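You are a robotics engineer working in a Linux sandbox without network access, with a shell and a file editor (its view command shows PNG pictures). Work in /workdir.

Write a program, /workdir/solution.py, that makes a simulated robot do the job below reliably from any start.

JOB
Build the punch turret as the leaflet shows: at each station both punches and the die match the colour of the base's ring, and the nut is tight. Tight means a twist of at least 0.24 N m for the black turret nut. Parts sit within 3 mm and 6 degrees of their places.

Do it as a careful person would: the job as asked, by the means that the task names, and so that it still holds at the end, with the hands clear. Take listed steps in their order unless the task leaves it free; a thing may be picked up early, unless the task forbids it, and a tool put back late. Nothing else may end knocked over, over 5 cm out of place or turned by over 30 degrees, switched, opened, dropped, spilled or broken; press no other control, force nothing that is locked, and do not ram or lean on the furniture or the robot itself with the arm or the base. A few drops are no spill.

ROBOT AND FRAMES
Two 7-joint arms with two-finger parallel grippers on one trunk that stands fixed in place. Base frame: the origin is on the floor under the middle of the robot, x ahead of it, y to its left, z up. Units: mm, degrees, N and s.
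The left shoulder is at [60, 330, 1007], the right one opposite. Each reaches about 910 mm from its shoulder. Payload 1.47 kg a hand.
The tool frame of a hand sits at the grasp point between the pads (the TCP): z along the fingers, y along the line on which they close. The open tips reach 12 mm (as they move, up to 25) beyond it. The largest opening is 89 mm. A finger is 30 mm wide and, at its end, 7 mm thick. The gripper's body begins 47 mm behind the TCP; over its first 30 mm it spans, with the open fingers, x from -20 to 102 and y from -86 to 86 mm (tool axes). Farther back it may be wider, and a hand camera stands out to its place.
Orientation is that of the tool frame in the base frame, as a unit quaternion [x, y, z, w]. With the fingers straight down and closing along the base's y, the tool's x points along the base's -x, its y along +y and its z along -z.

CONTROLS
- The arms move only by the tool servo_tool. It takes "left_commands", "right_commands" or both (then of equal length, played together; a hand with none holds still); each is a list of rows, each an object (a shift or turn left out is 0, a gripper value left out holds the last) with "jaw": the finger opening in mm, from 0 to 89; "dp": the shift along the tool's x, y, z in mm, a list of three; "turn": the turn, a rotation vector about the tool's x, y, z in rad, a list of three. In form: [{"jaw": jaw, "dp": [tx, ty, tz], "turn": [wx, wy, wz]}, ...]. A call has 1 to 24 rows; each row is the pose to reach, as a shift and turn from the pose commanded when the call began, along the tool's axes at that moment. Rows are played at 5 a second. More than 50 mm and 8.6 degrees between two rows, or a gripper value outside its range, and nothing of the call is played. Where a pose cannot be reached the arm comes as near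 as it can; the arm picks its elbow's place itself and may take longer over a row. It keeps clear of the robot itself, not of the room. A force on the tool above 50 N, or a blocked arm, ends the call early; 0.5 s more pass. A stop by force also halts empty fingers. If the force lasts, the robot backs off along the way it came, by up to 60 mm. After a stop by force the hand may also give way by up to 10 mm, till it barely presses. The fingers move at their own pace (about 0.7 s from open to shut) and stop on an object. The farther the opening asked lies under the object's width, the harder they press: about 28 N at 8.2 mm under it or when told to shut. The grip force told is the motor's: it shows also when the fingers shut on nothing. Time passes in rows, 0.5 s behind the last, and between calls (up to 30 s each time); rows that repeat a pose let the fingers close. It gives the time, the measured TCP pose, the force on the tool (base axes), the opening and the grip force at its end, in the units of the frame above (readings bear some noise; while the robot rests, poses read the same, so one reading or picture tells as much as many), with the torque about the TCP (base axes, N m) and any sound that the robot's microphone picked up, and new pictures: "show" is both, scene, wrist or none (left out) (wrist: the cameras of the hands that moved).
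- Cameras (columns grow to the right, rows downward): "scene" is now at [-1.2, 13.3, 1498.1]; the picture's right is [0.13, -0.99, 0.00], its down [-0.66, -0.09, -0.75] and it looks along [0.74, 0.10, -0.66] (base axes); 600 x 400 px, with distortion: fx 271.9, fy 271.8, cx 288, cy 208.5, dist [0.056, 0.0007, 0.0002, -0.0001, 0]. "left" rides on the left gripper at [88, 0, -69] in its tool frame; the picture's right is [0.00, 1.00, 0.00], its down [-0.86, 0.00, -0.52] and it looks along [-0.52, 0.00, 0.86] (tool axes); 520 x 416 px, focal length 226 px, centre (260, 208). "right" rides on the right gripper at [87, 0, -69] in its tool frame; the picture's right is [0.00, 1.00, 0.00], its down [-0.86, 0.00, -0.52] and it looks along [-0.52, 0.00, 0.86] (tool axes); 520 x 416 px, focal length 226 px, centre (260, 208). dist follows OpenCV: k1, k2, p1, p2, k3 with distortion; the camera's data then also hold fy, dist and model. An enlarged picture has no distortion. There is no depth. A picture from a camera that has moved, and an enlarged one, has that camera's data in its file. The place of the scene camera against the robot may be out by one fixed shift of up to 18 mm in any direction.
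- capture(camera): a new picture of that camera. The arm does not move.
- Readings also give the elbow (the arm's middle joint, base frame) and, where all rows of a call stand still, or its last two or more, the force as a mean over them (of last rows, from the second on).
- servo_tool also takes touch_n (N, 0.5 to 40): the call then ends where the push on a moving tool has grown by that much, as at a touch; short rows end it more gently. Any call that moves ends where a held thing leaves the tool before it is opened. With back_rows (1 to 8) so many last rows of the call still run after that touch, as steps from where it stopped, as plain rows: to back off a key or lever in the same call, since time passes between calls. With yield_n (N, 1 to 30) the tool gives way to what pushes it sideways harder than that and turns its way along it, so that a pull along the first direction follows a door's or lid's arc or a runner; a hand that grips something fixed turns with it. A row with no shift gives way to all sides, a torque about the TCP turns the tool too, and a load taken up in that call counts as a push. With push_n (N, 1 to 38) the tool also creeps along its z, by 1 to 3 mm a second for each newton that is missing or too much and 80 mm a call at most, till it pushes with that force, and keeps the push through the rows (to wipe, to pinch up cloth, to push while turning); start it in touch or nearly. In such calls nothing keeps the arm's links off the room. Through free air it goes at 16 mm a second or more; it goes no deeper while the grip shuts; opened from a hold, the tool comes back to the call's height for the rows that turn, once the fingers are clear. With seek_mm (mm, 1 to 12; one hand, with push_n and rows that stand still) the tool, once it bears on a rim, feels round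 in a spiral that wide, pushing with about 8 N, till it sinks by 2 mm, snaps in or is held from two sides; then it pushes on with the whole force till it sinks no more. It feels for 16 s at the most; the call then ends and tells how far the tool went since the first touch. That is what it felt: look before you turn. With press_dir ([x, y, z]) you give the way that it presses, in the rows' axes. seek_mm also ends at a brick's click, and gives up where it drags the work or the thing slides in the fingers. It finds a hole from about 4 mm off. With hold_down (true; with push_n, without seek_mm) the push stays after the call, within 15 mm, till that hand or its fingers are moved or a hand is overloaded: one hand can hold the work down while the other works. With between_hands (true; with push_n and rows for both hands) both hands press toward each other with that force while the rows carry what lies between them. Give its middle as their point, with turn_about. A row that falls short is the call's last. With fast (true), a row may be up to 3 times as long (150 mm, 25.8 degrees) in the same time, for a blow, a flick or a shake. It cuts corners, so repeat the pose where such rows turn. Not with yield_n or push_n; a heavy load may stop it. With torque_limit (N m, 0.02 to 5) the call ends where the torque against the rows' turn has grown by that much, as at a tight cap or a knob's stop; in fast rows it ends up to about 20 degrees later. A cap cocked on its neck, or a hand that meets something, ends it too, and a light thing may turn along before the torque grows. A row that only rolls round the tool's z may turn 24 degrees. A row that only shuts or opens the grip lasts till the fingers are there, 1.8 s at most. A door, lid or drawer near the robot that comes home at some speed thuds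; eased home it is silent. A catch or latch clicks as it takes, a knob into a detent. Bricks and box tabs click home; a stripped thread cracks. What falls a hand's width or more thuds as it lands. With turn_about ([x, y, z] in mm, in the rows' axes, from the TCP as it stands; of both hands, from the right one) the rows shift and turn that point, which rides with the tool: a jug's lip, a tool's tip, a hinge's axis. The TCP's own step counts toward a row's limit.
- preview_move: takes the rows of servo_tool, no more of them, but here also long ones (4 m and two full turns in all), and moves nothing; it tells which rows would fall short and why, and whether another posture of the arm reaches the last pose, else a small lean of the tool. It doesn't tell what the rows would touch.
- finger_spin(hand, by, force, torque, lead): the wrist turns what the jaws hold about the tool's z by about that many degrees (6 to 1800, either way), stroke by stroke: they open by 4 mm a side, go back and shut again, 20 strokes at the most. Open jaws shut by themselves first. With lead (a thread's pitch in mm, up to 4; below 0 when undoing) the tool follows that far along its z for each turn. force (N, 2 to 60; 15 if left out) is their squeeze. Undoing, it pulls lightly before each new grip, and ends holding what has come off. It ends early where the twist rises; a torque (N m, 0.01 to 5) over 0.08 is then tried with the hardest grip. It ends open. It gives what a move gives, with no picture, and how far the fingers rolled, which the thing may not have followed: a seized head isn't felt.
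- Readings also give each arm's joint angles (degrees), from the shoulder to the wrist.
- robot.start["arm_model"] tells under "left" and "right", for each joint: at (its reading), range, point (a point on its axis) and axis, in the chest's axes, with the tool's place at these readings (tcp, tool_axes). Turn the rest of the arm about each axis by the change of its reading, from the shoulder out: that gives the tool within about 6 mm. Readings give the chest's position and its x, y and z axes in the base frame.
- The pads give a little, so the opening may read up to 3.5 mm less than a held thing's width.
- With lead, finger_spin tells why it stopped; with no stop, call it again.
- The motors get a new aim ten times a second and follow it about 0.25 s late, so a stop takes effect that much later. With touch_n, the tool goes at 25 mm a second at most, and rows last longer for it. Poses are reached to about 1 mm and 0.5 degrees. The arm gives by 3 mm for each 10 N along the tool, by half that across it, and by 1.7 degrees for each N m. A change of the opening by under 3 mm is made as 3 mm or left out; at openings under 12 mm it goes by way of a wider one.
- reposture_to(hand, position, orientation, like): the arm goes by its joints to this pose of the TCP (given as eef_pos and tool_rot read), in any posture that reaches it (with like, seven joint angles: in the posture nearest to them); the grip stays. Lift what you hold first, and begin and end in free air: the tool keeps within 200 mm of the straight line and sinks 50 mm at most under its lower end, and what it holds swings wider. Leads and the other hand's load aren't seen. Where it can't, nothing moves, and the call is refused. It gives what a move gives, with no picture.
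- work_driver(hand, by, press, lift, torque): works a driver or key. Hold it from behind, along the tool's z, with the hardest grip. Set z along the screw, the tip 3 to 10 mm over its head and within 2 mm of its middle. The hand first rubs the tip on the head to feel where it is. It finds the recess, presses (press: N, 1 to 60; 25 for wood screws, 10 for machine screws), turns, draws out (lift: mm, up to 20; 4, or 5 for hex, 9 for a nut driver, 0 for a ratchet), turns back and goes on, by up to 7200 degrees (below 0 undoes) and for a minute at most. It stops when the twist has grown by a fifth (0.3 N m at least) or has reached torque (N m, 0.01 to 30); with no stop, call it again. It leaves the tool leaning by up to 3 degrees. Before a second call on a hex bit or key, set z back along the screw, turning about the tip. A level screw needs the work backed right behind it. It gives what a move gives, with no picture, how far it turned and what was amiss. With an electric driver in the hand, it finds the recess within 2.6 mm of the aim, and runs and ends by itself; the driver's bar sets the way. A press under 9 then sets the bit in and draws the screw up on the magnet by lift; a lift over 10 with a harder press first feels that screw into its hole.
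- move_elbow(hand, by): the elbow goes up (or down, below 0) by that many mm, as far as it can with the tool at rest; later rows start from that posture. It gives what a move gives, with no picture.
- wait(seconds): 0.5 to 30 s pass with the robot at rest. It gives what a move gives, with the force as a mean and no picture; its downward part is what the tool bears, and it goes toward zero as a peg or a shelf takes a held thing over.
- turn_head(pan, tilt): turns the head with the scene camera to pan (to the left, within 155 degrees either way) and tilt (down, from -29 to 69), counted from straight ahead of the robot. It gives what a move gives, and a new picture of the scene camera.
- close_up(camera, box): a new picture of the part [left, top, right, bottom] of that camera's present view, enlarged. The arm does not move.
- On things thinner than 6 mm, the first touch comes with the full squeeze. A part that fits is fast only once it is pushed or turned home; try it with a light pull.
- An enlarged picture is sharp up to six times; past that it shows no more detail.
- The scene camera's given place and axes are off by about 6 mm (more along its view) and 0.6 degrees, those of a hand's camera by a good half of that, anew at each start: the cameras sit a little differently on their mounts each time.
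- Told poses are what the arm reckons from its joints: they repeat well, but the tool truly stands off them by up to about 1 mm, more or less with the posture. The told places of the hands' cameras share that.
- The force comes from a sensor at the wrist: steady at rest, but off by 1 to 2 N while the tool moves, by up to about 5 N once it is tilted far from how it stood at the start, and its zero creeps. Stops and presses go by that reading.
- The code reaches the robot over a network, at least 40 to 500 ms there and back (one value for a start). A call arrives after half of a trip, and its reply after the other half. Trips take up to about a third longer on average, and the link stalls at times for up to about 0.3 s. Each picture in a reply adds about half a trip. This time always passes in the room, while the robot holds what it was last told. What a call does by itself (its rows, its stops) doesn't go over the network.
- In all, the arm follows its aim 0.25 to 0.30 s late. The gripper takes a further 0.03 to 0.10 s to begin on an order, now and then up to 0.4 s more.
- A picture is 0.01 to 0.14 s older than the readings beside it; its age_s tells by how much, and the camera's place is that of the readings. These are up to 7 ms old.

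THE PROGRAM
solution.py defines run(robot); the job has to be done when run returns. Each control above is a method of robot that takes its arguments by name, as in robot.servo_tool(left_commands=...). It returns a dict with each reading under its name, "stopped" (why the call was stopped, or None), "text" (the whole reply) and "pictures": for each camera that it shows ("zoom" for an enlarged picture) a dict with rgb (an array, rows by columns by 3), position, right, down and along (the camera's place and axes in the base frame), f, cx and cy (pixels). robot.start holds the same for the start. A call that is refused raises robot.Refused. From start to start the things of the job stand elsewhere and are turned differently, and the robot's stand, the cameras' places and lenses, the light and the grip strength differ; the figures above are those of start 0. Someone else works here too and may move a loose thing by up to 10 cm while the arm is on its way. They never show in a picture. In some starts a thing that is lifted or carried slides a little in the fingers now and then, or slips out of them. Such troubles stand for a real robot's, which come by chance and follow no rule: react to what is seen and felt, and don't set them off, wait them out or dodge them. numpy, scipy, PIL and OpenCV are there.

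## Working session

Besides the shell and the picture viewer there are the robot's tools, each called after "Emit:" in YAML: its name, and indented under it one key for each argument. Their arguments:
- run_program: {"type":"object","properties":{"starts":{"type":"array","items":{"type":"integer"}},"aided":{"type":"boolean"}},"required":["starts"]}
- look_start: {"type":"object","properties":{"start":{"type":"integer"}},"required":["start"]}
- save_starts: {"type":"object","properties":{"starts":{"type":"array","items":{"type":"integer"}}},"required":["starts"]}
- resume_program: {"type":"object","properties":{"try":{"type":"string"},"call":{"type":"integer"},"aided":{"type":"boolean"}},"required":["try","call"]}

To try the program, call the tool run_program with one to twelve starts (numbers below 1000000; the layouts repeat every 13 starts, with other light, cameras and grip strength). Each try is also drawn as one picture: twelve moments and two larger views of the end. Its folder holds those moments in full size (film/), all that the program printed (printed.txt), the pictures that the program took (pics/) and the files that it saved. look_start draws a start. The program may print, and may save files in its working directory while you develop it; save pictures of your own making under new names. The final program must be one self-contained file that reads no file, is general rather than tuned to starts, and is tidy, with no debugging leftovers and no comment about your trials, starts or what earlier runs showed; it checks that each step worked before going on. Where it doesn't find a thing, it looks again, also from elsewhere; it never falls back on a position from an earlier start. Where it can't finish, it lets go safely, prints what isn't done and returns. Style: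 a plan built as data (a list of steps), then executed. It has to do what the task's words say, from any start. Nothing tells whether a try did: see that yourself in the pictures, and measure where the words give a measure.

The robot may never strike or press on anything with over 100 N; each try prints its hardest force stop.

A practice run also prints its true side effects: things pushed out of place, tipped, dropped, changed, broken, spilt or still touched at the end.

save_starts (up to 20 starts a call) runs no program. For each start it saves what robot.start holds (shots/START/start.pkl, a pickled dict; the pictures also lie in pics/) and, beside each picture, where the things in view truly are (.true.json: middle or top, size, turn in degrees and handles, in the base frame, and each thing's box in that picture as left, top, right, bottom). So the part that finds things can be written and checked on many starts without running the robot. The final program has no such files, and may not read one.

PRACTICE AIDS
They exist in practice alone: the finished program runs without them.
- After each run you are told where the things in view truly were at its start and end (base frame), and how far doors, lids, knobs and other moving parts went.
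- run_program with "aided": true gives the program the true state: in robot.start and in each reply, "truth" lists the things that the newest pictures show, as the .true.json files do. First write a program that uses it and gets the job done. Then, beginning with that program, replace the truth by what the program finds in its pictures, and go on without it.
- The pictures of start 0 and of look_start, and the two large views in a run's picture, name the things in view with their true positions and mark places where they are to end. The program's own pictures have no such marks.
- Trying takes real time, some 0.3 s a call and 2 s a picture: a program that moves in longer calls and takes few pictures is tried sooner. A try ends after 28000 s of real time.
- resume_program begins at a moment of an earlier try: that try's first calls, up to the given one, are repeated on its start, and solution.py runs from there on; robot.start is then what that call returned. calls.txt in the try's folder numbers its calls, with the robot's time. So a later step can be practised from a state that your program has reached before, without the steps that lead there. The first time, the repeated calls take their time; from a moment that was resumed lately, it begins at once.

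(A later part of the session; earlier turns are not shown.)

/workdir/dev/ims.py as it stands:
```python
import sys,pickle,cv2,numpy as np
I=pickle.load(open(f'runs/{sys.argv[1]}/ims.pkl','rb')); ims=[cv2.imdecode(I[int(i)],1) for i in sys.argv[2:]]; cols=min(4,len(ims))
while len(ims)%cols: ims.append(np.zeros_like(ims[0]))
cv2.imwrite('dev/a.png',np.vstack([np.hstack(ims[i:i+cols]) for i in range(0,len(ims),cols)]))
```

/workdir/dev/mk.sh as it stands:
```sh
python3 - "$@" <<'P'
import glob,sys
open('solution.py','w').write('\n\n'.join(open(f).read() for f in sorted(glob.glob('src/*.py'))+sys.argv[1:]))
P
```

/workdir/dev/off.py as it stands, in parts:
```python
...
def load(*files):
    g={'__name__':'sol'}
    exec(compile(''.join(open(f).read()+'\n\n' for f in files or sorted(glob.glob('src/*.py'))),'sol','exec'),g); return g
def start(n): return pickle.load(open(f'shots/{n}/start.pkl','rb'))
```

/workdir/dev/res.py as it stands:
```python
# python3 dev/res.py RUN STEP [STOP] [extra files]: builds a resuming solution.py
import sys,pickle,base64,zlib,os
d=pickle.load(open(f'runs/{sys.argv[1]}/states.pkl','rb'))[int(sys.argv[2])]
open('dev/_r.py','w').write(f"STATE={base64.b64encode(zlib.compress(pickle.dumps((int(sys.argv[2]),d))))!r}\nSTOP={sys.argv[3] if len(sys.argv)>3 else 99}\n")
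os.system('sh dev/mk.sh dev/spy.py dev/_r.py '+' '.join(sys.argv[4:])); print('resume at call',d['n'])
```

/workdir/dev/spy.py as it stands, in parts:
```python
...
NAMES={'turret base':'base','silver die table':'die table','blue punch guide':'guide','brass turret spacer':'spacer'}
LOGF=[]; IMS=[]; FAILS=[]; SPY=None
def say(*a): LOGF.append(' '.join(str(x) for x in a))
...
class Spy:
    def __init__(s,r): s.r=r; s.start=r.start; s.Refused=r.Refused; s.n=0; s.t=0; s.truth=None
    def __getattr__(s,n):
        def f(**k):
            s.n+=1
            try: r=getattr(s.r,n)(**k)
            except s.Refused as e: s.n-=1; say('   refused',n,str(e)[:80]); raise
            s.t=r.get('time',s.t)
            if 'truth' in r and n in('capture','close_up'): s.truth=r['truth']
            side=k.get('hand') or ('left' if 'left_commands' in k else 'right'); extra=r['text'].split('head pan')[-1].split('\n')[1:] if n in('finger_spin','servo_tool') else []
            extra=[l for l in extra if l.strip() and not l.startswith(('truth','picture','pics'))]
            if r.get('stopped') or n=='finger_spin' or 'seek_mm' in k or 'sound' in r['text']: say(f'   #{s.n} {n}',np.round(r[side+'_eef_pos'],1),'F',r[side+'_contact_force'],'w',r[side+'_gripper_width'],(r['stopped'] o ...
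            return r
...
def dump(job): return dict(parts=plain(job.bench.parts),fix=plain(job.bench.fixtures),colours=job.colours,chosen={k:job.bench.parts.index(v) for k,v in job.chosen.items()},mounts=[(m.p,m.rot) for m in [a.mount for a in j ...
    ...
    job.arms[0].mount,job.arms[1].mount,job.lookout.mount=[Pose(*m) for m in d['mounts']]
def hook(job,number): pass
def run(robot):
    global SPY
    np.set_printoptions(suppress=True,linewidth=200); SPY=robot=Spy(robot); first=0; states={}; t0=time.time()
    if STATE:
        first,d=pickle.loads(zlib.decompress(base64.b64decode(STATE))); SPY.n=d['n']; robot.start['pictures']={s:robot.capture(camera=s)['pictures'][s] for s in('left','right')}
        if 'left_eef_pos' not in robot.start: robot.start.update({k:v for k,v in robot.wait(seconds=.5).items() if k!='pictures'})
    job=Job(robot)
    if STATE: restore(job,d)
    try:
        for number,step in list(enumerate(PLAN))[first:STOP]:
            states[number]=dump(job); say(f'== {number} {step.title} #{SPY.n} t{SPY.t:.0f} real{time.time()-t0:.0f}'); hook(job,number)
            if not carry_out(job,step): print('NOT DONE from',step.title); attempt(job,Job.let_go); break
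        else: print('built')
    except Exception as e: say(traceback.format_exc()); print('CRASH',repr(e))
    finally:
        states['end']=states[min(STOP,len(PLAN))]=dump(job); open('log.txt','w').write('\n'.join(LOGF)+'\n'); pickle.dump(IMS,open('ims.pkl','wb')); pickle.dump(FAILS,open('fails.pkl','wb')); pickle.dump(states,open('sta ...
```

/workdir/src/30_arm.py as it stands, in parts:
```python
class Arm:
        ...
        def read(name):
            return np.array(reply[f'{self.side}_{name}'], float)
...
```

```bash
cd /workdir; cut -c1-240 runs/022_start1/log.txt | head -50; sed -n 455,490p runs/022_start1/calls.txt | tr '\n' ';'
```

```text
== 16 put the nut on #462 t0 real2
  [0] #466 nut 1.00  d [-1.   0.2 -0.3] lean0.2  err[ 1.4 -0.5 -0.2] tilt0
  [1] #469 nut 0.87  d [-0.4  0.1  1.8] lean0.2  err[ 1.  -0.5  1.6] tilt0
  grip left w35.3 h-10 c2.1 [ -6  42   3  82  35  16 -45]
  [2] #481 nut 0.96  d [-0.2 -1.  -1.6] lean0.1  
  [3] #481 guide 0.16 NO d [ 4.8 10.3  0.1] lean0.0 yaw-4.4 err[-15.7 176.7 163.9] tilt6 dyaw-8.4
SETBACK #481 t599 the turret is not where it was
  [4] hunt guide [(0.25, [541.0, 83.0, 1079.0], 0), (0.21, [706.0, 21.0, 1084.0], 0), (0.16, [592.0, 46.0, 1075.0], 0)] [([598.0, -71.0, 915.0], 6)]
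  [5] hunt guide [(0.32, [756.0, -46.0, 1079.0], 0), (0.32, [752.0, -49.0, 1079.0], 0), (0.29, [725.0, 10.0, 1080.0], 0)] [([598.0, -71.0, 915.0], 6)]
  [6] hunt guide [(0.2, [525.0, 36.0, 1079.0], 0), (0.19, [434.0, 59.0, 1078.0], 0), (0.17, [549.0, 122.0, 1079.0], 0)] [([598.0, -71.0, 915.0], 6)]
  [7] hunt guide [(0.24, [819.0, 27.0, 1080.0], 0), (0.23, [800.0, 22.0, 1078.0], 0), (0.19, [815.0, 23.0, 1079.0], 0)] [([598.0, -71.0, 915.0], 6)]
  [8] hunt guide [(0.4, [510.0, -29.0, 1085.0], 0), (0.33, [514.0, -26.0, 1081.0], 0), (0.23, [526.0, -60.0, 1080.0], 0)] [([598.0, -71.0, 915.0], 6)]
  [9] hunt guide [(0.24, [508.0, 251.0, 1082.0], 0), (0.23, [418.0, 307.0, 1078.0], 0), (0.23, [510.0, 247.0, 1077.0], 0)] [([598.0, -71.0, 915.0], 6)]
  [10] hunt guide [(0.31, [818.0, -110.0, 1081.0], 0), (0.29, [630.0, -129.0, 1076.0], 0), (0.27, [657.0, -179.0, 1079.0], 0)] [([598.0, -71.0, 915.0], 6)]
  [11] hunt guide [(0.16, [799.0, 195.0, 1078.0], 0), (0.16, [797.0, 199.0, 1078.0], 0), (0.16, [797.0, 197.0, 1080.0], 0)] [([598.0, -71.0, 915.0], 6)]
  [12] hunt guide [(0.32, [439.0, -228.0, 1078.0], 0), (0.23, [450.0, -203.0, 1080.0], 0), (0.22, [447.0, -203.0, 1077.0], 0)] [([598.0, -71.0, 915.0], 6)]
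  [13] hunt guide [(0.28, [643.0, -243.0, 1079.0], 0), (0.24, [611.0, -251.0, 1079.0], 0), (0.16, [612.0, -251.0, 1079.0], 0)] [([598.0, -71.0, 915.0], 6)]
  [14] hunt guide [(0.33, [506.0, -459.0, 1078.0], 0), (0.31, [523.0, -424.0, 1079.0], 0), (0.3, [507.0, -458.0, 1078.0], 0)] [([598.0, -71.0, 915.0], 6)]
  [15] hunt guide [(0.31, [652.0, -475.0, 1081.0], 0), (0.23, [660.0, -536.0, 1080.0], 0), (0.23, [645.0, -478.0, 1081.0], 0)] [([598.0, -71.0, 915.0], 6)]
SETBACK #542 t683 the guide is nowhere to be seen
  [16] hunt guide [(0.24, [706.0, 20.0, 1083.0], 0), (0.22, [541.0, 84.0, 1079.0], 0), (0.17, [549.0, 30.0, 1078.0], 0)] [([598.0, -71.0, 915.0], 6)]
  [17] hunt guide [(0.32, [756.0, -46.0, 1079.0], 0), (0.3, [749.0, -47.0, 1078.0], 0), (0.29, [725.0, 10.0, 1080.0], 0)] [([598.0, -71.0, 915.0], 6)]
  [18] hunt guide [(0.19, [433.0, 66.0, 1076.0], 0), (0.19, [527.0, 32.0, 1079.0], 0), (0.18, [549.0, 122.0, 1080.0], 0)] [([598.0, -71.0, 915.0], 6)]
  [19] hunt guide [(0.29, [819.0, 27.0, 1081.0], 0), (0.22, [799.0, 22.0, 1078.0], 0), (0.21, [814.0, 23.0, 1080.0], 0)] [([598.0, -71.0, 915.0], 6)]
  [20] hunt guide [(0.4, [510.0, -29.0, 1085.0], 0), (0.36, [515.0, -26.0, 1081.0], 0), (0.23, [539.0, -65.0, 1079.0], 0)] [([598.0, -71.0, 915.0], 6)]
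  [21] hunt guide [(0.25, [421.0, 297.0, 1079.0], 0), (0.22, [417.0, 311.0, 1079.0], 0), (0.21, [584.0, 216.0, 1077.0], 0)] [([598.0, -71.0, 915.0], 6)]
  [22] hunt guide [(0.36, [652.0, -103.0, 1080.0], 0), (0.29, [690.0, -40.0, 1080.0], 0), (0.26, [691.0, -40.0, 1078.0], 0)] [([598.0, -71.0, 915.0], 6)]
  [23] hunt guide [(0.25, [794.0, 206.0, 1079.0], 0), (0.17, [660.0, 181.0, 1082.0], 0), (0.17, [797.0, 197.0, 1079.0], 0)] [([598.0, -71.0, 915.0], 6)]
  [24] hunt guide [(0.26, [442.0, -231.0, 1080.0], 0), (0.24, [451.0, -199.0, 1082.0], 0), (0.21, [438.0, -201.0, 1084.0], 0)] [([598.0, -71.0, 915.0], 6)]
  [25] hunt guide [(0.22, [742.0, -328.0, 1080.0], 0), (0.22, [742.0, -328.0, 1080.0], 0), (0.22, [742.0, -328.0, 1080.0], 0)] [([598.0, -71.0, 915.0], 6)]
  [26] hunt guide [(0.32, [507.0, -458.0, 1078.0], 0), (0.31, [506.0, -459.0, 1077.0], 0), (0.26, [543.0, -424.0, 1079.0], 0)] [([598.0, -71.0, 915.0], 6)]
  [27] hunt guide [(0.33, [638.0, -580.0, 1079.0], 0), (0.24, [648.0, -465.0, 1080.0], 0), (0.2, [668.0, -451.0, 1081.0], 0)] [([598.0, -71.0, 915.0], 6)]
SETBACK #600 t768 the guide is nowhere to be seen
  [28] hunt guide [(0.25, [541.0, 83.0, 1079.0], 0), (0.24, [707.0, 20.0, 1084.0], 0), (0.19, [550.0, 30.0, 1076.0], 0)] [([598.0, -71.0, 915.0], 6)]
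  [29] hunt guide [(0.32, [756.0, -46.0, 1079.0], 0), (0.31, [725.0, 10.0, 1080.0], 0), (0.3, [736.0, 7.0, 1078.0], 0)] [([598.0, -71.0, 915.0], 6)]
  [30] hunt guide [(0.2, [527.0, 32.0, 1078.0], 0), (0.18, [435.0, 75.0, 1079.0], 0), (0.16, [525.0, 36.0, 1079.0], 0)] [([598.0, -71.0, 915.0], 6)]
  [31] hunt guide [(0.28, [818.0, 27.0, 1081.0], 0), (0.21, [799.0, 22.0, 1078.0], 0), (0.19, [817.0, 17.0, 1079.0], 0)] [([598.0, -71.0, 915.0], 6)]
  [32] hunt guide [(0.38, [511.0, -28.0, 1084.0], 0), (0.32, [517.0, -25.0, 1081.0], 0), (0.21, [515.0, -58.0, 1077.0], 0)] [([598.0, -71.0, 915.0], 6)]
  [33] hunt guide [(0.27, [418.0, 298.0, 1077.0], 0), (0.25, [509.0, 251.0, 1080.0], 0), (0.25, [418.0, 307.0, 1078.0], 0)] [([598.0, -71.0, 915.0], 6)]
  [34] hunt guide [(0.28, [690.0, -40.0, 1081.0], 0), (0.26, [700.0, -38.0, 1077.0], 0), (0.2, [690.0, -39.0, 1078.0], 0)] [([598.0, -71.0, 915.0], 6)]
  [35] hunt guide [(0.24, [793.0, 206.0, 1080.0], 0), (0.19, [798.0, 196.0, 1078.0], 0), (0.18, [798.0, 197.0, 1079.0], 0)] [([598.0, -71.0, 915.0], 6)]
  [36] hunt guide [(0.24, [451.0, -199.0, 1081.0], 0), (0.22, [490.0, -190.0, 1081.0], 0), (0.21, [449.0, -200.0, 1080.0], 0)] [([598.0, -71.0, 915.0], 6)]
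  [37] hunt guide [(0.29, [644.0, -241.0, 1078.0], 0), (0.23, [613.0, -250.0, 1079.0], 0), (0.22, [741.0, -328.0, 1080.0], 0)] [([598.0, -71.0, 915.0], 6)]
  [38] hunt guide [(0.32, [507.0, -459.0, 1078.0], 0), (0.23, [525.0, -439.0, 1080.0], 0), (0.21, [538.0, -426.0, 1078.0], 0)] [([598.0, -71.0, 915.0], 6)]
  [39] hunt guide [(0.33, [652.0, -474.0, 1081.0], 0), (0.31, [637.0, -579.0, 1078.0], 0), (0.27, [645.0, -478.0, 1081.0], 0)] [([598.0, -71.0, 915.0], 6)]
SETBACK #657 t852 the guide is nowhere to be seen
  [40] hunt guide [(0.25, [541.0, 83.0, 1079.0], 0), (0.22, [707.0, 20.0, 1083.0], 1), (0.17, [549.0, 30.0, 1077.0], 0)] [([598.0, -71.0, 915.0], 6)]
  [41] hunt guide [(0.34, [757.0, -46.0, 1078.0], 0), (0.32, [752.0, -48.0, 1079.0], 0), (0.3, [725.0, 10.0, 1080.0], 0)] [([598.0, -71.0, 915.0], 6)]
  [42] hunt guide [(0.19, [527.0, 32.0, 1078.0], 0), (0.19, [435.0, 59.0, 1079.0], 0), (0.18, [526.0, 35.0, 1078.0], 0)] [([598.0, -71.0, 915.0], 6)]
  [43] hunt guide [(0.23, [820.0, 27.0, 1080.0], 0), (0.21, [799.0, 22.0, 1079.0], 0), (0.21, [816.0, 16.0, 1078.0], 0)] [([598.0, -71.0, 915.0], 6)]
455 570.7 s close_up;456 572.8 s servo_tool;457 573.9 s servo_tool;458 575.1 s servo_tool;459 576.2 s wait;460 576.3 s close_up;461 576.5 s capture;462 576.6 s capture;463 577.9 s servo_tool;464 580.6 s reposture_to;465 581.7 s wait;466 581.8 s close_up;467 583.8 s servo_tool;468 585.5 s servo_tool;469 585.6 s close_up;470 586.5 s servo_tool;471 587.8 s servo_tool;472 588.9 s servo_tool;473 590.4 s reposture_to;474 592.3 s reposture_to;475 593.7 s reposture_to;476 595.0 s reposture_to;477 596.1 s reposture_to;478 597.3 s reposture_to;479 598.3 s reposture_to;480 599.4 s wait;481 599.5 s close_up;482 600.9 s wait;483 602.0 s servo_tool;484 604.6 s wait;485 605.6 s reposture_to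;486 606.9 s reposture_to;487 608.8 s reposture_to;488 610.1 s reposture_to;489 612.2 s reposture_to;490 613.3 s wait;
```

View /workdir/runs/022_start1/film.png

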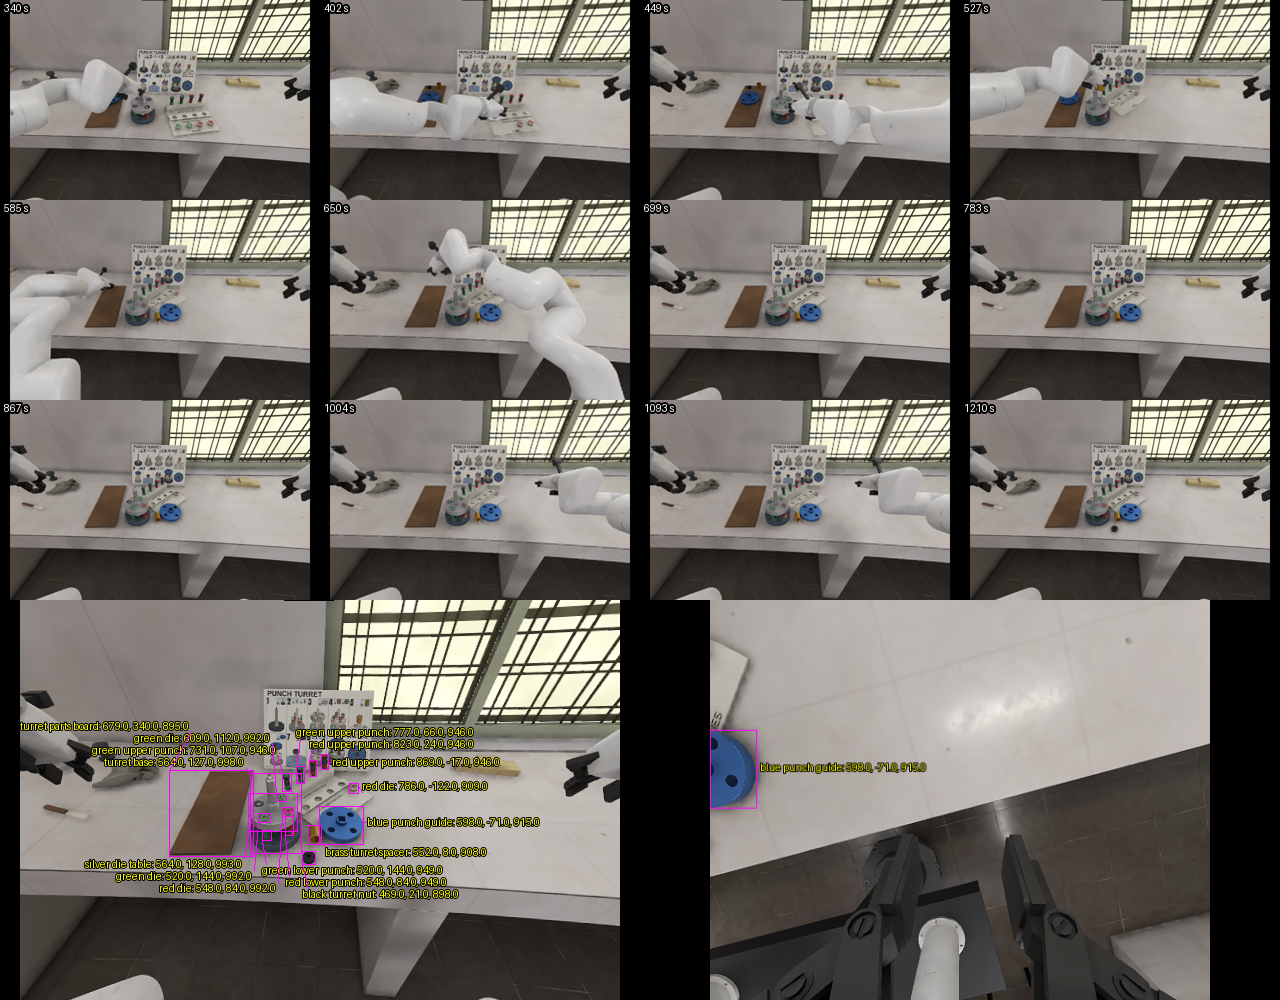

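```bash
cd /workdir; python3 - <<'P'
a=[l.split() for l in open('runs/021_start1/calls.txt')]; b=[l.split() for l in open('runs/022_start1/calls.txt')]
pa=pb=0
for x,y in list(zip(a,b))[:460]:
    da,db=float(x[1])-pa,float(y[1])-pb; pa,pb=float(x[1]),float(y[1])
    if abs(da-db)>0.45 or x[3]!=y[3]: print(x[0],x[3],y[3],round(da,1),round(db,1),pa,pb)
P
ls runs/022_start1/film
```

```text
306 reposture_to reposture_to 2.1 1.5 400.4 399.8
362 servo_tool servo_tool 1.9 1.1 463.8 462.7
365 reposture_to reposture_to 5.1 4.5 470.1 468.4
367 reposture_to reposture_to 2.4 1.6 473.6 471.0
368 reposture_to reposture_to 3.8 2.8 477.4 473.8
376 reposture_to reposture_to 3.3 0.7 487.2 480.8
377 reposture_to reposture_to 4.1 0.1 491.3 480.9
393 reposture_to reposture_to 1.3 3.6 506.4 498.4
403 reposture_to reposture_to 2.1 1.4 519.0 510.0
407 reposture_to reposture_to 1.9 1.1 524.9 515.3
416 servo_tool servo_tool 4.6 2.2 537.5 525.4
417 servo_tool servo_tool 2.1 1.4 539.6 526.8
420 servo_tool servo_tool 2.5 2.0 543.3 530.0
422 servo_tool servo_tool 1.8 1.1 546.0 531.9
430 servo_tool servo_tool 1.4 2.2 555.3 541.7
431 servo_tool servo_tool 1.6 2.4 556.9 544.1
434 servo_tool servo_tool 1.0 1.6 559.2 547.0
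436 reposture_to reposture_to 1.7 2.3 562.1 550.5
437 reposture_to reposture_to 2.1 1.3 564.2 551.8
438 reposture_to reposture_to 1.2 2.0 565.4 553.8
453 servo_tool servo_tool 3.9 1.5 583.5 569.5
00_340s.png
01_402s.png
02_449s.png
03_527s.png
04_585s.png
05_650s.png
06_699s.png
07_783s.png
08_867s.png
09_1004s.png
10_1093s.png
11_1210s.png
```

```bash
cd /workdir; python3 - <<'P'
import cv2,numpy as np,glob
f=sorted(glob.glob('runs/022_start1/film/*.png'))[:4]
im=[cv2.imread(x) for x in f]; print(im[0].shape)
im=[cv2.resize(i[60:330,100:505],None,fx=1.9,fy=1.9) for i in im]
cv2.imwrite('dev/a.png',np.vstack([np.hstack(im[:2]),np.hstack(im[2:])]))
P
paste <(sed -n 296,312p runs/021_start1/calls.txt) <(sed -n 296,312p runs/022_start1/calls.txt);  paste <(sed -n 358,380p runs/021_start1/calls.txt) <(sed -n 358,380p runs/022_start1/calls.txt)
```

```text
(400, 640, 3)
296 387.8 s servo_tool	296 387.8 s servo_tool
297 390.4 s reposture_to	297 390.4 s reposture_to
298 391.8 s reposture_to	298 391.8 s reposture_to
299 392.8 s wait	299 392.8 s wait
300 392.9 s close_up	300 392.9 s close_up
301 394.1 s servo_tool	301 394.1 s servo_tool
302 395.7 s servo_tool	302 395.7 s servo_tool
303 395.9 s close_up	303 395.9 s close_up
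304 397.2 s servo_tool	304 397.2 s servo_tool
305 398.3 s servo_tool	305 398.3 s servo_tool
306 400.4 s reposture_to	306 399.8 s reposture_to
307 402.0 s reposture_to	307 401.6 s reposture_to
308 403.4 s reposture_to	308 403.2 s reposture_to
309 405.3 s reposture_to	309 405.1 s reposture_to
310 406.8 s reposture_to	310 406.6 s reposture_to
311 407.9 s wait	311 407.7 s wait
312 408.0 s close_up	312 407.8 s close_up
358 459.8 s wait	358 459.5 s wait
359 459.9 s close_up	359 459.6 s close_up
360 461.1 s servo_tool	360 460.8 s servo_tool
361 461.9 s servo_tool	361 461.6 s servo_tool
362 463.8 s servo_tool	362 462.7 s servo_tool
363 464.9 s wait	363 463.8 s wait
364 465.0 s close_up	364 463.9 s close_up
365 470.1 s reposture_to	365 468.4 s reposture_to
366 471.2 s servo_tool	366 469.4 s servo_tool
367 473.6 s reposture_to	367 471.0 s reposture_to
368 477.4 s reposture_to	368 473.8 s reposture_to
369 478.5 s wait	369 474.9 s wait
370 478.6 s close_up	370 475.0 s close_up
371 479.8 s servo_tool	371 476.1 s servo_tool
372 481.4 s servo_tool	372 477.8 s servo_tool
373 481.5 s close_up	373 477.9 s close_up
374 482.9 s servo_tool	374 479.1 s servo_tool
375 483.9 s servo_tool	375 480.1 s servo_tool
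376 487.2 s reposture_to	376 480.8 s reposture_to
377 491.3 s reposture_to	377 480.9 s reposture_to
378 492.3 s wait	378 482.0 s wait
379 492.4 s close_up	379 482.1 s close_up
380 493.8 s servo_tool	380 483.5 s servo_tool
```

View /workdir/dev/a.png

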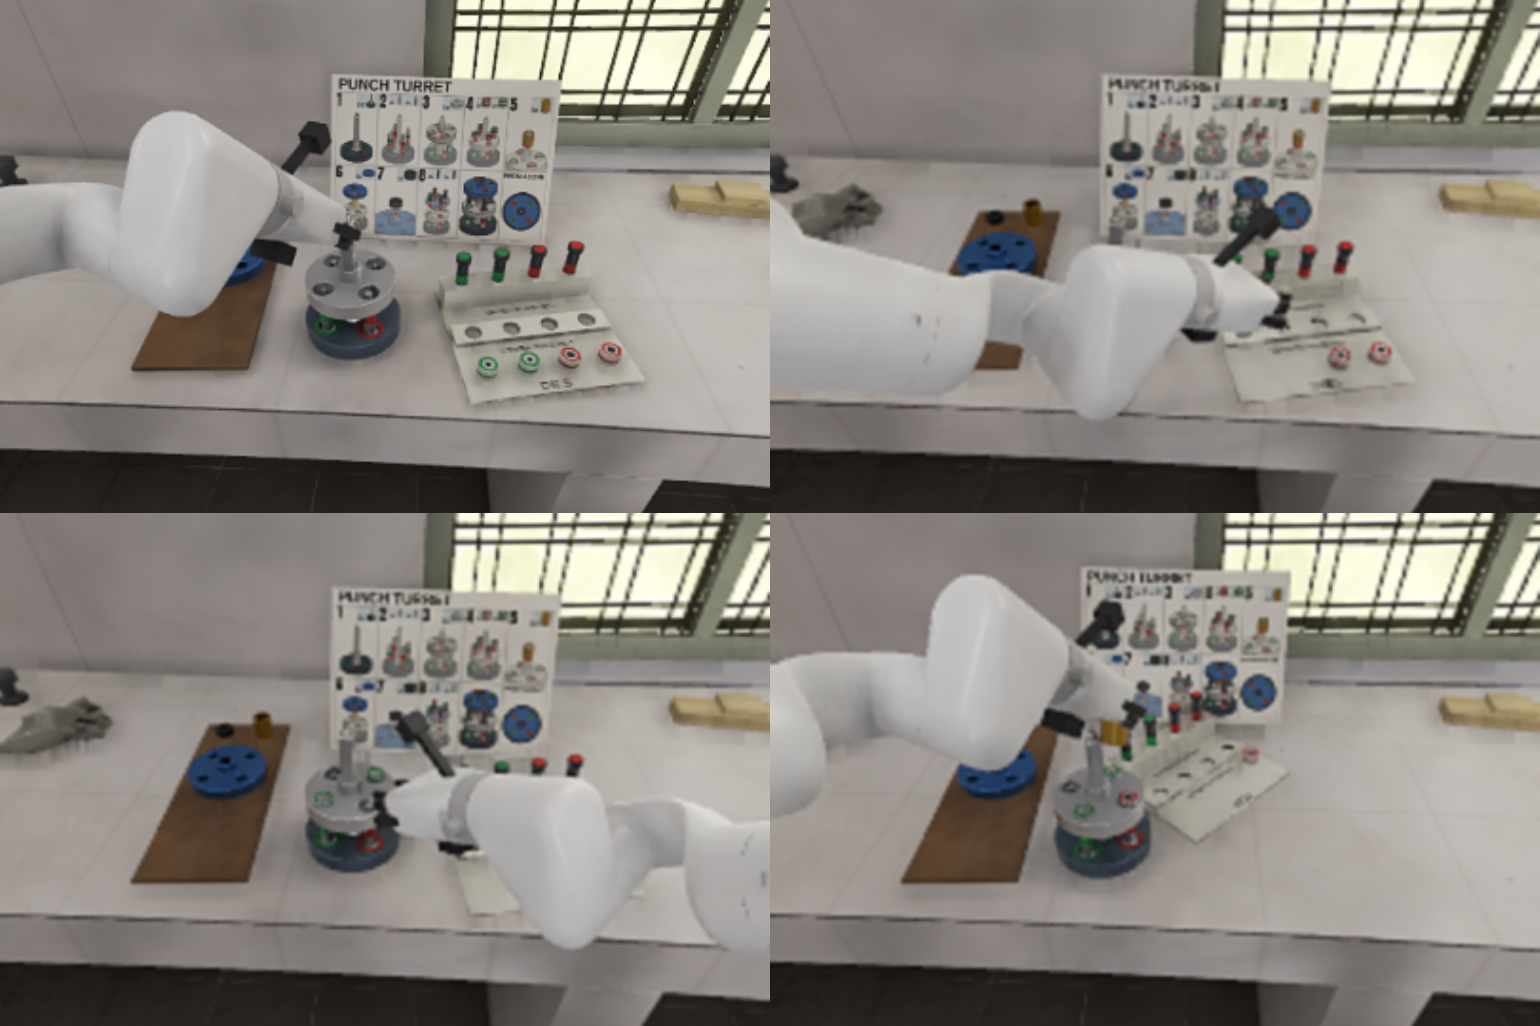

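```bash
cd /workdir; cat > solution.py <<'P'
def run(robot):
    print(robot.start['text'][:900] if 'text' in robot.start else {k:v for k,v in robot.start.items() if k not in('pictures','arm_model','truth')})
    robot.capture(camera='scene')
P
```

```text
(no output)
```

Emit:
resume_program:
  try: "021_start1"
  call: 365

```text
start 1: the program ran to its end; ended at 469 s after 1 calls; force stops 0; side effects: none; picture: runs/023_start1/film.png
truly, at the start (base frame, mm): turret base middle [584.0, 91.0, 998.0], turned -103.0 degrees; silver die table middle [544.0, 332.0, 924.0], turned -87.0 degrees; blue punch guide middle [714.0, 342.0, 918.0], turned -87.0 degrees; brass turret spacer middle [851.0, 310.0, 921.0], turned -87.0 degrees; green lower punch middle [554.0, -94.0, 943.0], turned -78.0 degrees; green die middle [481.0, -110.0, 909.0], turned -78.0 degrees; green upper punch middle [637.0, -76.0, 945.0], turned -78.0 degrees; red lower punch middle [580.0, -215.0, 943.0], turned -78.0 degrees; red die middle [506.0, -231.0, 909.0], turned -78.0 degrees; red upper punch middle [663.0, -198.0, 945.0], turned -78.0 degrees; green lower punch middle [567.0, -155.0, 943.0], turned -78.0 degrees; green die middle [494.0, -170.0, 909.0], turned -78.0 degrees; green upper punch middle [650.0, -137.0, 945.0], turned -78.0 degrees; red lower punch middle [593.0, -276.0, 943.0], turned -78.0 degrees; red die middle [519.0, -292.0, 909.0], turned -78.0 degrees; red upper punch middle [676.0, -258.0, 945.0], turned -78.0 degrees
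truly, at the end (base frame, mm): turret base middle [577.0, 97.0, 998.0], turned -94.0 degrees; silver die table middle [577.0, 97.0, 993.0], turned 176.0 degrees; blue punch guide middle [714.0, 342.0, 918.0], turned -87.0 degrees; brass turret spacer middle [851.0, 310.0, 921.0], turned -87.0 degrees; green lower punch middle [546.0, 133.0, 949.0], turned -87.0 degrees; green die middle [546.0, 132.0, 992.0], turned -78.0 degrees; green upper punch middle [637.0, -76.0, 945.0], turned -78.0 degrees; red lower punch middle [612.0, 127.0, 949.0], turned -150.0 degrees; red die middle [506.0, -231.0, 909.0], turned -78.0 degrees; red upper punch middle [663.0, -198.0, 945.0], turned -78.0 degrees; green lower punch middle [608.0, 62.0, 949.0], turned -32.0 degrees; green die middle [608.0, 62.0, 992.0], turned 106.0 degrees; green upper punch middle [650.0, -137.0, 945.0], turned -78.0 degrees; red lower punch middle [542.0, 67.0, 949.0], turned -46.0 degrees; red die middle [542.0, 67.0, 992.0], turned -96.0 degrees; red upper punch middle [676.0, -258.0, 945.0], turned -78.0 degrees
time: 468.4
left_eef_pos: [419.6, 479.9, 1197.1]
left_tool_rot: [0.968, 0.128, 0.215, -0.028]
left_contact_force: [0.7, 0.4, -0.2]
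left_ft_torque: [-0.05, 0.08, 0.0]
left_gripper_width: 37.6
left_grasp_force: 0.1
left_joint angles: [-22.5, -33.3, -1.6, 118.1, 3.1, 70.4, -9.4]
left_elbow: [-49.1, 287.0, 1281.0]
right_eef_pos: [419.3, -480.2, 1197.4]
right_tool_rot: [0.968, -0.129, 0.214, 0.027]
right_contact_force: [0.5, -0.7, -0.5]
right_ft_torque: [0.08, 0.04, 0.04]
right_gripper_width: 38.3
right_grasp_force: 0.2
right_joint angles: [-22.7, -33.2, -1.6, 117.9, 3.3, 70.7, -9.5]
right_elbow: [-48.0, -286.0, 1280.9]
chest position: [-0.2, -0.1, 1007.2]
chest axes: [[1.0, -0.0001, 0.0], [0.0001, 1.0, 0.0], [0.0, 0.0, 1.0]]
head pan, tilt: [3.0, 41.0]
```

Emit:
resume_program:
  try: "021_start1"
  call: 368

```text
start 1: the simulator could not run this start; take another
```

```bash
cd /workdir; python3 - <<'P'
def rep(f,a,b):
    s=open(f).read(); assert s.count(a)==1,(f,a,s.count(a)); open(f,'w').write(s.replace(a,b))
rep('dev/spy.py',"            s.t=r.get('time',s.t)\n","""            if n=='reposture_to':
                q=np.array(r[k['hand']+'_joint angles']); q0=s.q.get(k['hand'],q)
                MOVES.append(f"#{s.n} {k['hand']} dt{r['time']-s.t:.1f} way{abs(q-q0).max():.0f} off{abs(q-k['like']).max():.0f} {np.round(q0)} -> {np.round(k['like'])} got {np.round(q)} at {np.round(k['position'])} {r['stopped']} | "+' '.join(l for l in r['text'].split('head pan')[-1].split('\\n')[1:] if not l.startswith('truth'))[:200])
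                if abs(q-k['like']).max()>12: say('   OFF',MOVES[-1])
            for h in('left','right'):
                if h+'_joint angles' in r: s.q[h]=np.array(r[h+'_joint angles'])
            s.t=r.get('time',s.t)
""")
rep('dev/spy.py',"s.n=0; s.t=0;","s.n=0; s.t=0; s.q={};")
rep('dev/spy.py',"LOGF=[];","LOGF=[]; MOVES=[];")
rep('dev/spy.py',"say('   refused',n,str(e)[:80]);","say('   refused',n,str(e)[:80],np.round(s.q.get(k.get('hand'),0)),np.round(k.get('like',0)));")
rep('dev/spy.py',"pickle.dump(IMS,","open('moves.txt','w').write('\\n'.join(MOVES)+'\\n'); pickle.dump(IMS,")
# stop early in practice when a step keeps failing
rep('dev/spy.py',"def hook(job","ATTEMPTS=4\ndef hook(job")
import pickle
d=pickle.load(open('runs/021_start1/states.pkl','rb')); d[13]['n']=365; pickle.dump(d,open('runs/021_start1/states.pkl','wb'))
P
python3 dev/res.py 021_start1 13 99
```

```text
resume at call 365
```

Emit:
resume_program:
  try: "021_start1"
  call: 365
  aided: true

```text
start 1: the program ran to its end; ended at 585 s after 77 calls; force stops 0; side effects: none; picture: runs/025_start1/film.png
truly, at the start (base frame, mm): turret base middle [584.0, 91.0, 998.0], turned -103.0 degrees; silver die table middle [544.0, 332.0, 924.0], turned -87.0 degrees; blue punch guide middle [714.0, 342.0, 918.0], turned -87.0 degrees; brass turret spacer middle [851.0, 310.0, 921.0], turned -87.0 degrees; green lower punch middle [554.0, -94.0, 943.0], turned -78.0 degrees; green die middle [481.0, -110.0, 909.0], turned -78.0 degrees; green upper punch middle [637.0, -76.0, 945.0], turned -78.0 degrees; red lower punch middle [580.0, -215.0, 943.0], turned -78.0 degrees; red die middle [506.0, -231.0, 909.0], turned -78.0 degrees; red upper punch middle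 [663.0, -198.0, 945.0], turned -78.0 degrees; green lower punch middle [567.0, -155.0, 943.0], turned -78.0 degrees; green die middle [494.0, -170.0, 909.0], turned -78.0 degrees; green upper punch middle [650.0, -137.0, 945.0], turned -78.0 degrees; red lower punch middle [593.0, -276.0, 943.0], turned -78.0 degrees; red die middle [519.0, -292.0, 909.0], turned -78.0 degrees; red upper punch middle [676.0, -258.0, 945.0], turned -78.0 degrees
truly, at the end (base frame, mm): turret base middle [577.0, 97.0, 998.0], turned -94.0 degrees; silver die table middle [577.0, 97.0, 993.0], turned 176.0 degrees; blue punch guide middle [715.0, 346.0, 918.0], turned -88.0 degrees; brass turret spacer middle [852.0, 311.0, 921.0], turned -88.0 degrees; green lower punch middle [546.0, 133.0, 949.0], turned -87.0 degrees; green die middle [546.0, 132.0, 992.0], turned -78.0 degrees; green upper punch middle [637.0, -76.0, 945.0], turned -78.0 degrees; red lower punch middle [612.0, 127.0, 949.0], turned -150.0 degrees; red die middle [625.0, 208.0, 901.0], turned -19.0 degrees; red upper punch middle [663.0, -198.0, 945.0], turned -78.0 degrees; green die middle [608.0, 62.0, 992.0], turned 106.0 degrees; green upper punch middle [650.0, -137.0, 945.0], turned -78.0 degrees; red lower punch middle [542.0, 67.0, 949.0], turned -46.0 degrees; red die middle [542.0, 67.0, 992.0], turned -96.0 degrees; red upper punch middle [676.0, -258.0, 945.0], turned -78.0 degrees; black turret nut middle [849.0, 391.0, 908.0], turned 92.0 degrees
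Setback the red die slipped out of the left hand
Setback the hand did not close on the red die
Setback the red die is not where it was
Setback the red die slipped out of the left hand
NOT DONE from fit the die at the far left
```

```bash
cd /workdir; cut -c1-260 runs/025_start1/log.txt; cut -c1-250 runs/025_start1/moves.txt
```

```text
== 13 fit the die at the far left #367 t0 real2
  [0] #372 red die 0.98  d [-0.9  1.9  3.7] lean0.7  err[ 0.5 -0.2  3.8] tilt0
  [1] #375 red die 0.97  d [ 0.4 -0.7 -0.8] lean0.7  err[ 0.8 -1.   3. ] tilt0
  grip left w30.1 h-60 c7.3 [ 44  32  -1 110 -37 -26  26]
   OFF #381 left dt2.5 way74 off55 [ 27. -22. -24.  80. -10.  90.  -0.] -> [ -10.   48.    8.   48.   49.  111. -110.] got [  7.  -7. -11.  99.  41.  72. -74.] at [ 640.  191. 1060.] stopped (left hand): the held thing left the tool; the commanded pose is now 
   #381 reposture_to [ 574.7  232.7 1201.1] F [3.0, -1.4, -2.6] w 0.0 stopped (left hand): the held thing left the tool; the commanded pose  
SETBACK #381 t493 the red die slipped out of the left hand
  [2] hunt red die [(0.87, [590.0, 219.0, 904.0], 89), (0.87, [589.0, 218.0, 904.0], 90), (0.75, [589.0, 219.0, 901.0], 87)] [([588.0, 221.0, 905.0], 90), ([542.0, 67.0, 992.0], 0)]
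  [3] hunt red die [(1.0, [588.0, 220.0, 906.0], 89), (0.91, [589.0, 219.0, 908.0], 89), (0.54, [583.0, 213.0, 907.0], 87)] [([588.0, 221.0, 905.0], 90), ([542.0, 67.0, 992.0], 0)]
  [4] #394 red die 0.99  d [-0.8  1.1  2.3] lean89.8  err[-0.4 -0.2  3.5] tilt90
  [5] #397 red die 1.00  d [-2.3  2.7  0.7] lean90.5  err[-1.8  1.5  1.7] tilt90
  [6] #400 red die 0.98  d [-0.3  0.2 -0.8] lean91.6  err[-2.1  1.7  0.6] tilt90
SETBACK #405 t528 the hand did not close on the red die
  [7] #413 red die 0.24 NO d [ 13.6 -14.5  -2.9] lean86.5  err[ 4.4 -0.  -1.3] tilt90
SETBACK #413 t542 the red die is not where it was
  [8] hunt red die [(1.0, [598.0, 207.0, 903.0], 90), (0.9, [599.0, 206.0, 901.0], 90), (0.58, [532.0, 146.0, 905.0], 79)] [([596.0, 209.0, 905.0], 90), ([542.0, 67.0, 992.0], 0)]
  [9] hunt red die [(1.0, [598.0, 208.0, 905.0], 90), (1.0, [598.0, 207.0, 905.0], 90), (1.0, [598.0, 208.0, 905.0], 90)] [([596.0, 209.0, 905.0], 90), ([542.0, 67.0, 992.0], 0)]
  [10] #427 red die 1.00  d [-0.1  0.1  1.4] lean89.9  err[ 1.6 -1.3  1.2] tilt90
  [11] #431 red die 1.00  d [ 1.2  3.1 -0.7] lean90.4  err[2.2 1.9 1.4] tilt90
  [12] #434 red die 0.97  d [-0.2  0.2 -1. ] lean90.8  err[2.  2.  0.3] tilt90
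  grip left w28.8 h-106 c9.4 [-3 24  2 95 30 72 61]
   OFF #438 left dt1.3 way0 off14 [-3. 24.  2. 94. 29. 75. 62.] -> [-8. 21.  7. 80. 27. 89. 70.] got [-3. 24.  2. 94. 29. 75. 62.] at [ 604.  233. 1048.] stopped (left hand): the held thing left the tool; the commanded pose is now the measured one | stopped (l
   #438 reposture_to [604.1 232.6 936.9] F [1.0, -0.5, 0.0] w 0.0 stopped (left hand): the held thing left the tool; the commanded pose  
SETBACK #438 t578 the red die slipped out of the left hand
#369 left dt2.5 way29 off0 [-22. -33.  -2. 118.   3.  70.  -9.] -> [ -1. -27.  21. 107.  -0.  70.  20.] got [ -1. -27.  21. 107.  -0.  70.  20.] at [ 460.  165. 1237.] None | 
#370 left dt3.5 way93 off2 [ -1. -27.  21. 107.  -0.  70.  20.] -> [ 40.  22.   1. 117. -45. -24.  32.] got [ 38.  22.   3. 117. -44. -23.  31.] at [ 483. -191.  986.] None | 
#379 left dt2.5 way57 off1 [ 41.  30.   1. 110. -40. -23.  28.] -> [ 35.   4. -12.  95. -25.  33.  14.] got [ 34.   4. -11.  95. -26.  34.  14.] at [ 674.   96. 1216.] None | 
#380 left dt1.9 way56 off2 [ 34.   4. -11.  95. -26.  34.  14.] -> [ 29. -22. -25.  80. -11.  90.  -0.] got [ 27. -22. -24.  80. -10.  90.  -0.] at [ 460.  396. 1357.] None | 
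#381 left dt2.5 way74 off55 [ 27. -22. -24.  80. -10.  90.  -0.] -> [ -10.   48.    8.   48.   49.  111. -110.] got [  7.  -7. -11.  99.  41.  72. -74.] at [ 640.  191. 1060.] stopped (left hand): the held thing left the tool; the commanded pose is n
#386 left dt2.3 way70 off1 [  7.  -5. -12.  90.  40.  78. -70.] -> [ 12. -30.  -0. 148.  -0.  28.  -0.] got [ 11. -31.   0. 148.   0.  28.  -0.] at [ 492.  245. 1040.] None | 
#389 left dt2.2 way4 off1 [ 11. -30.   0. 148.   0.  28.  -0.] -> [ 12. -28.  -0. 144.  -0.  29.  -0.] got [ 11. -28.   0. 144.   0.  30.  -0.] at [ 504.  238. 1054.] None | 
#392 left dt3.8 way110 off2 [ 11. -28.   0. 144.   0.  30.  -0.] -> [ -16.  -17.   -3.  141.   66.   57. -110.] got [ -14.  -18.   -5.  141.   66.   56. -110.] at [ 506.  325. 1017.] None | 
#395 left dt6.6 way240 off2 [ -14.  -18.   -5.  141.   66.   56. -110.] -> [ 15. -10.  -6. 131.  16.  30. 130.] got [ 13. -10.  -4. 131.  17.  30. 130.] at [ 571.  233. 1013.] None | 
#409 left dt1.6 way8 off0 [ 15.  -7.  -6. 137.  28.  21. 118.] -> [ 13. -15.  -4. 137.  21.  29. 125.] got [ 12. -15.  -4. 137.  21.  29. 125.] at [ 547.  240. 1013.] None | 
#410 left dt2.9 way95 off2 [ 12. -15.  -4. 137.  21.  29. 125.] -> [  7.   1.  -5. 114. -64. -12.  31.] got [  5.   1.  -3. 114. -63. -12.  30.] at [ 684.  194. 1182.] None | 
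#411 left dt2.6 way93 off1 [  5.   1.  -3. 114. -63. -12.  30.] -> [   2.   17.   -6.   91. -149.  -54.  -63.] got [   2.   17.   -7.   91. -148.  -54.  -64.] at [ 570.  239. 1012.] None | 
#417 left dt1.1 way7 off2 [   4.   17.   -8.   83. -150.  -60.  -58.] -> [   6.   14.  -11.   79. -152.  -67.  -55.] got [   4.   14.   -9.   79. -152.  -67.  -55.] at [ 550.  242. 1107.] None | 
#418 left dt2.3 way74 off3 [   4.   14.   -9.   79. -152.  -67.  -55.] -> [  8.  -7.  -5. 112. -76. -20. -27.] got [  6.  -7.  -2. 112. -78. -20. -25.] at [ 625.  147. 1272.] None | 
#419 left dt2.4 way78 off0 [  6.  -7.  -2. 112. -78. -20. -25.] -> [ 12. -29.  -0. 146.  -0.  27.  -0.] got [ 12. -29.  -0. 147.   0.  27.   0.] at [ 500.  241. 1040.] None | 
#422 left dt2.1 way4 off1 [ 12. -29.  -0. 146.  -0.  27.   0.] -> [ 13. -26.  -0. 142.  -0.  29.  -0.] got [ 13. -26.   0. 142.   0.  28.  -0.] at [ 513.  228. 1052.] None | 
#425 left dt3.4 way92 off3 [ 13. -26.   0. 142.   0.  28.  -0.] -> [ -8. -30.   1. 157. -89. -17.  78.] got [ -7. -30.  -0. 156. -92. -17.  80.] at [ 467.  238. 1016.] None | 
#428 left dt2.9 way59 off1 [ -7. -30.  -0. 156. -91. -16.  79.] -> [ -5.  -5.   1. 121. -32.  34.  73.] got [ -4.  -4.   0. 121. -32.  34.  74.] at [ 619.  409. 1053.] None | 
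#429 left dt2.8 way60 off0 [ -4.  -4.   0. 121. -32.  34.  74.] -> [-3. 21.  3. 86. 28. 84. 68.] got [-3. 20.  2. 86. 28. 84. 67.] at [ 603.  229. 1011.] None | 
#438 left dt1.3 way0 off14 [-3. 24.  2. 94. 29. 75. 62.] -> [-8. 21.  7. 80. 27. 89. 70.] got [-3. 24.  2. 94. 29. 75. 62.] at [ 604.  233. 1048.] stopped (left hand): the held thing left the tool; the commanded pose is now the measured one | stopped
#442 left dt2.3 way74 off1 [-4. 22.  2. 89. 29. 80. 65.] -> [-24. -33.  -1. 118.   4.  71. -10.] got [-23. -33.  -1. 118.   3.  71.  -9.] at [ 420.  480. 1197.] None | 
```

```bash
cd /workdir; ls runs | tail -4; python3 dev/ims.py 025_start1 2 3 4 5 6 7 11 12; sed -n 393,440p runs/025_start1/calls.txt | tr '\n' ';'
```

```text
022_start1
023_start1
024_start1
025_start1
393 511.7 s wait;394 511.8 s close_up;395 518.3 s reposture_to;396 519.4 s wait;397 519.5 s close_up;398 521.6 s servo_tool;399 523.3 s servo_tool;400 523.4 s close_up;401 524.3 s servo_tool;402 525.2 s servo_tool;403 526.0 s servo_tool;404 526.9 s servo_tool;405 528.4 s servo_tool;406 529.5 s wait;407 530.9 s servo_tool;408 533.3 s servo_tool;409 534.9 s reposture_to;410 537.8 s reposture_to;411 540.4 s reposture_to;412 541.5 s wait;413 541.6 s close_up;414 542.8 s wait;415 545.4 s servo_tool;416 548.0 s wait;417 549.1 s reposture_to;418 551.4 s reposture_to;419 553.8 s reposture_to;420 554.9 s wait;421 555.0 s close_up;422 557.0 s reposture_to;423 558.0 s wait;424 558.2 s close_up;425 561.4 s reposture_to;426 562.5 s wait;427 562.6 s close_up;428 565.4 s reposture_to;429 568.2 s reposture_to;430 569.3 s wait;431 569.4 s close_up;432 571.6 s servo_tool;433 573.2 s servo_tool;434 573.3 s close_up;435 574.2 s servo_tool;436 575.3 s servo_tool;437 576.5 s servo_tool;438 577.8 s reposture_to;439 578.9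 s wait;440 580.2 s servo_tool;
```

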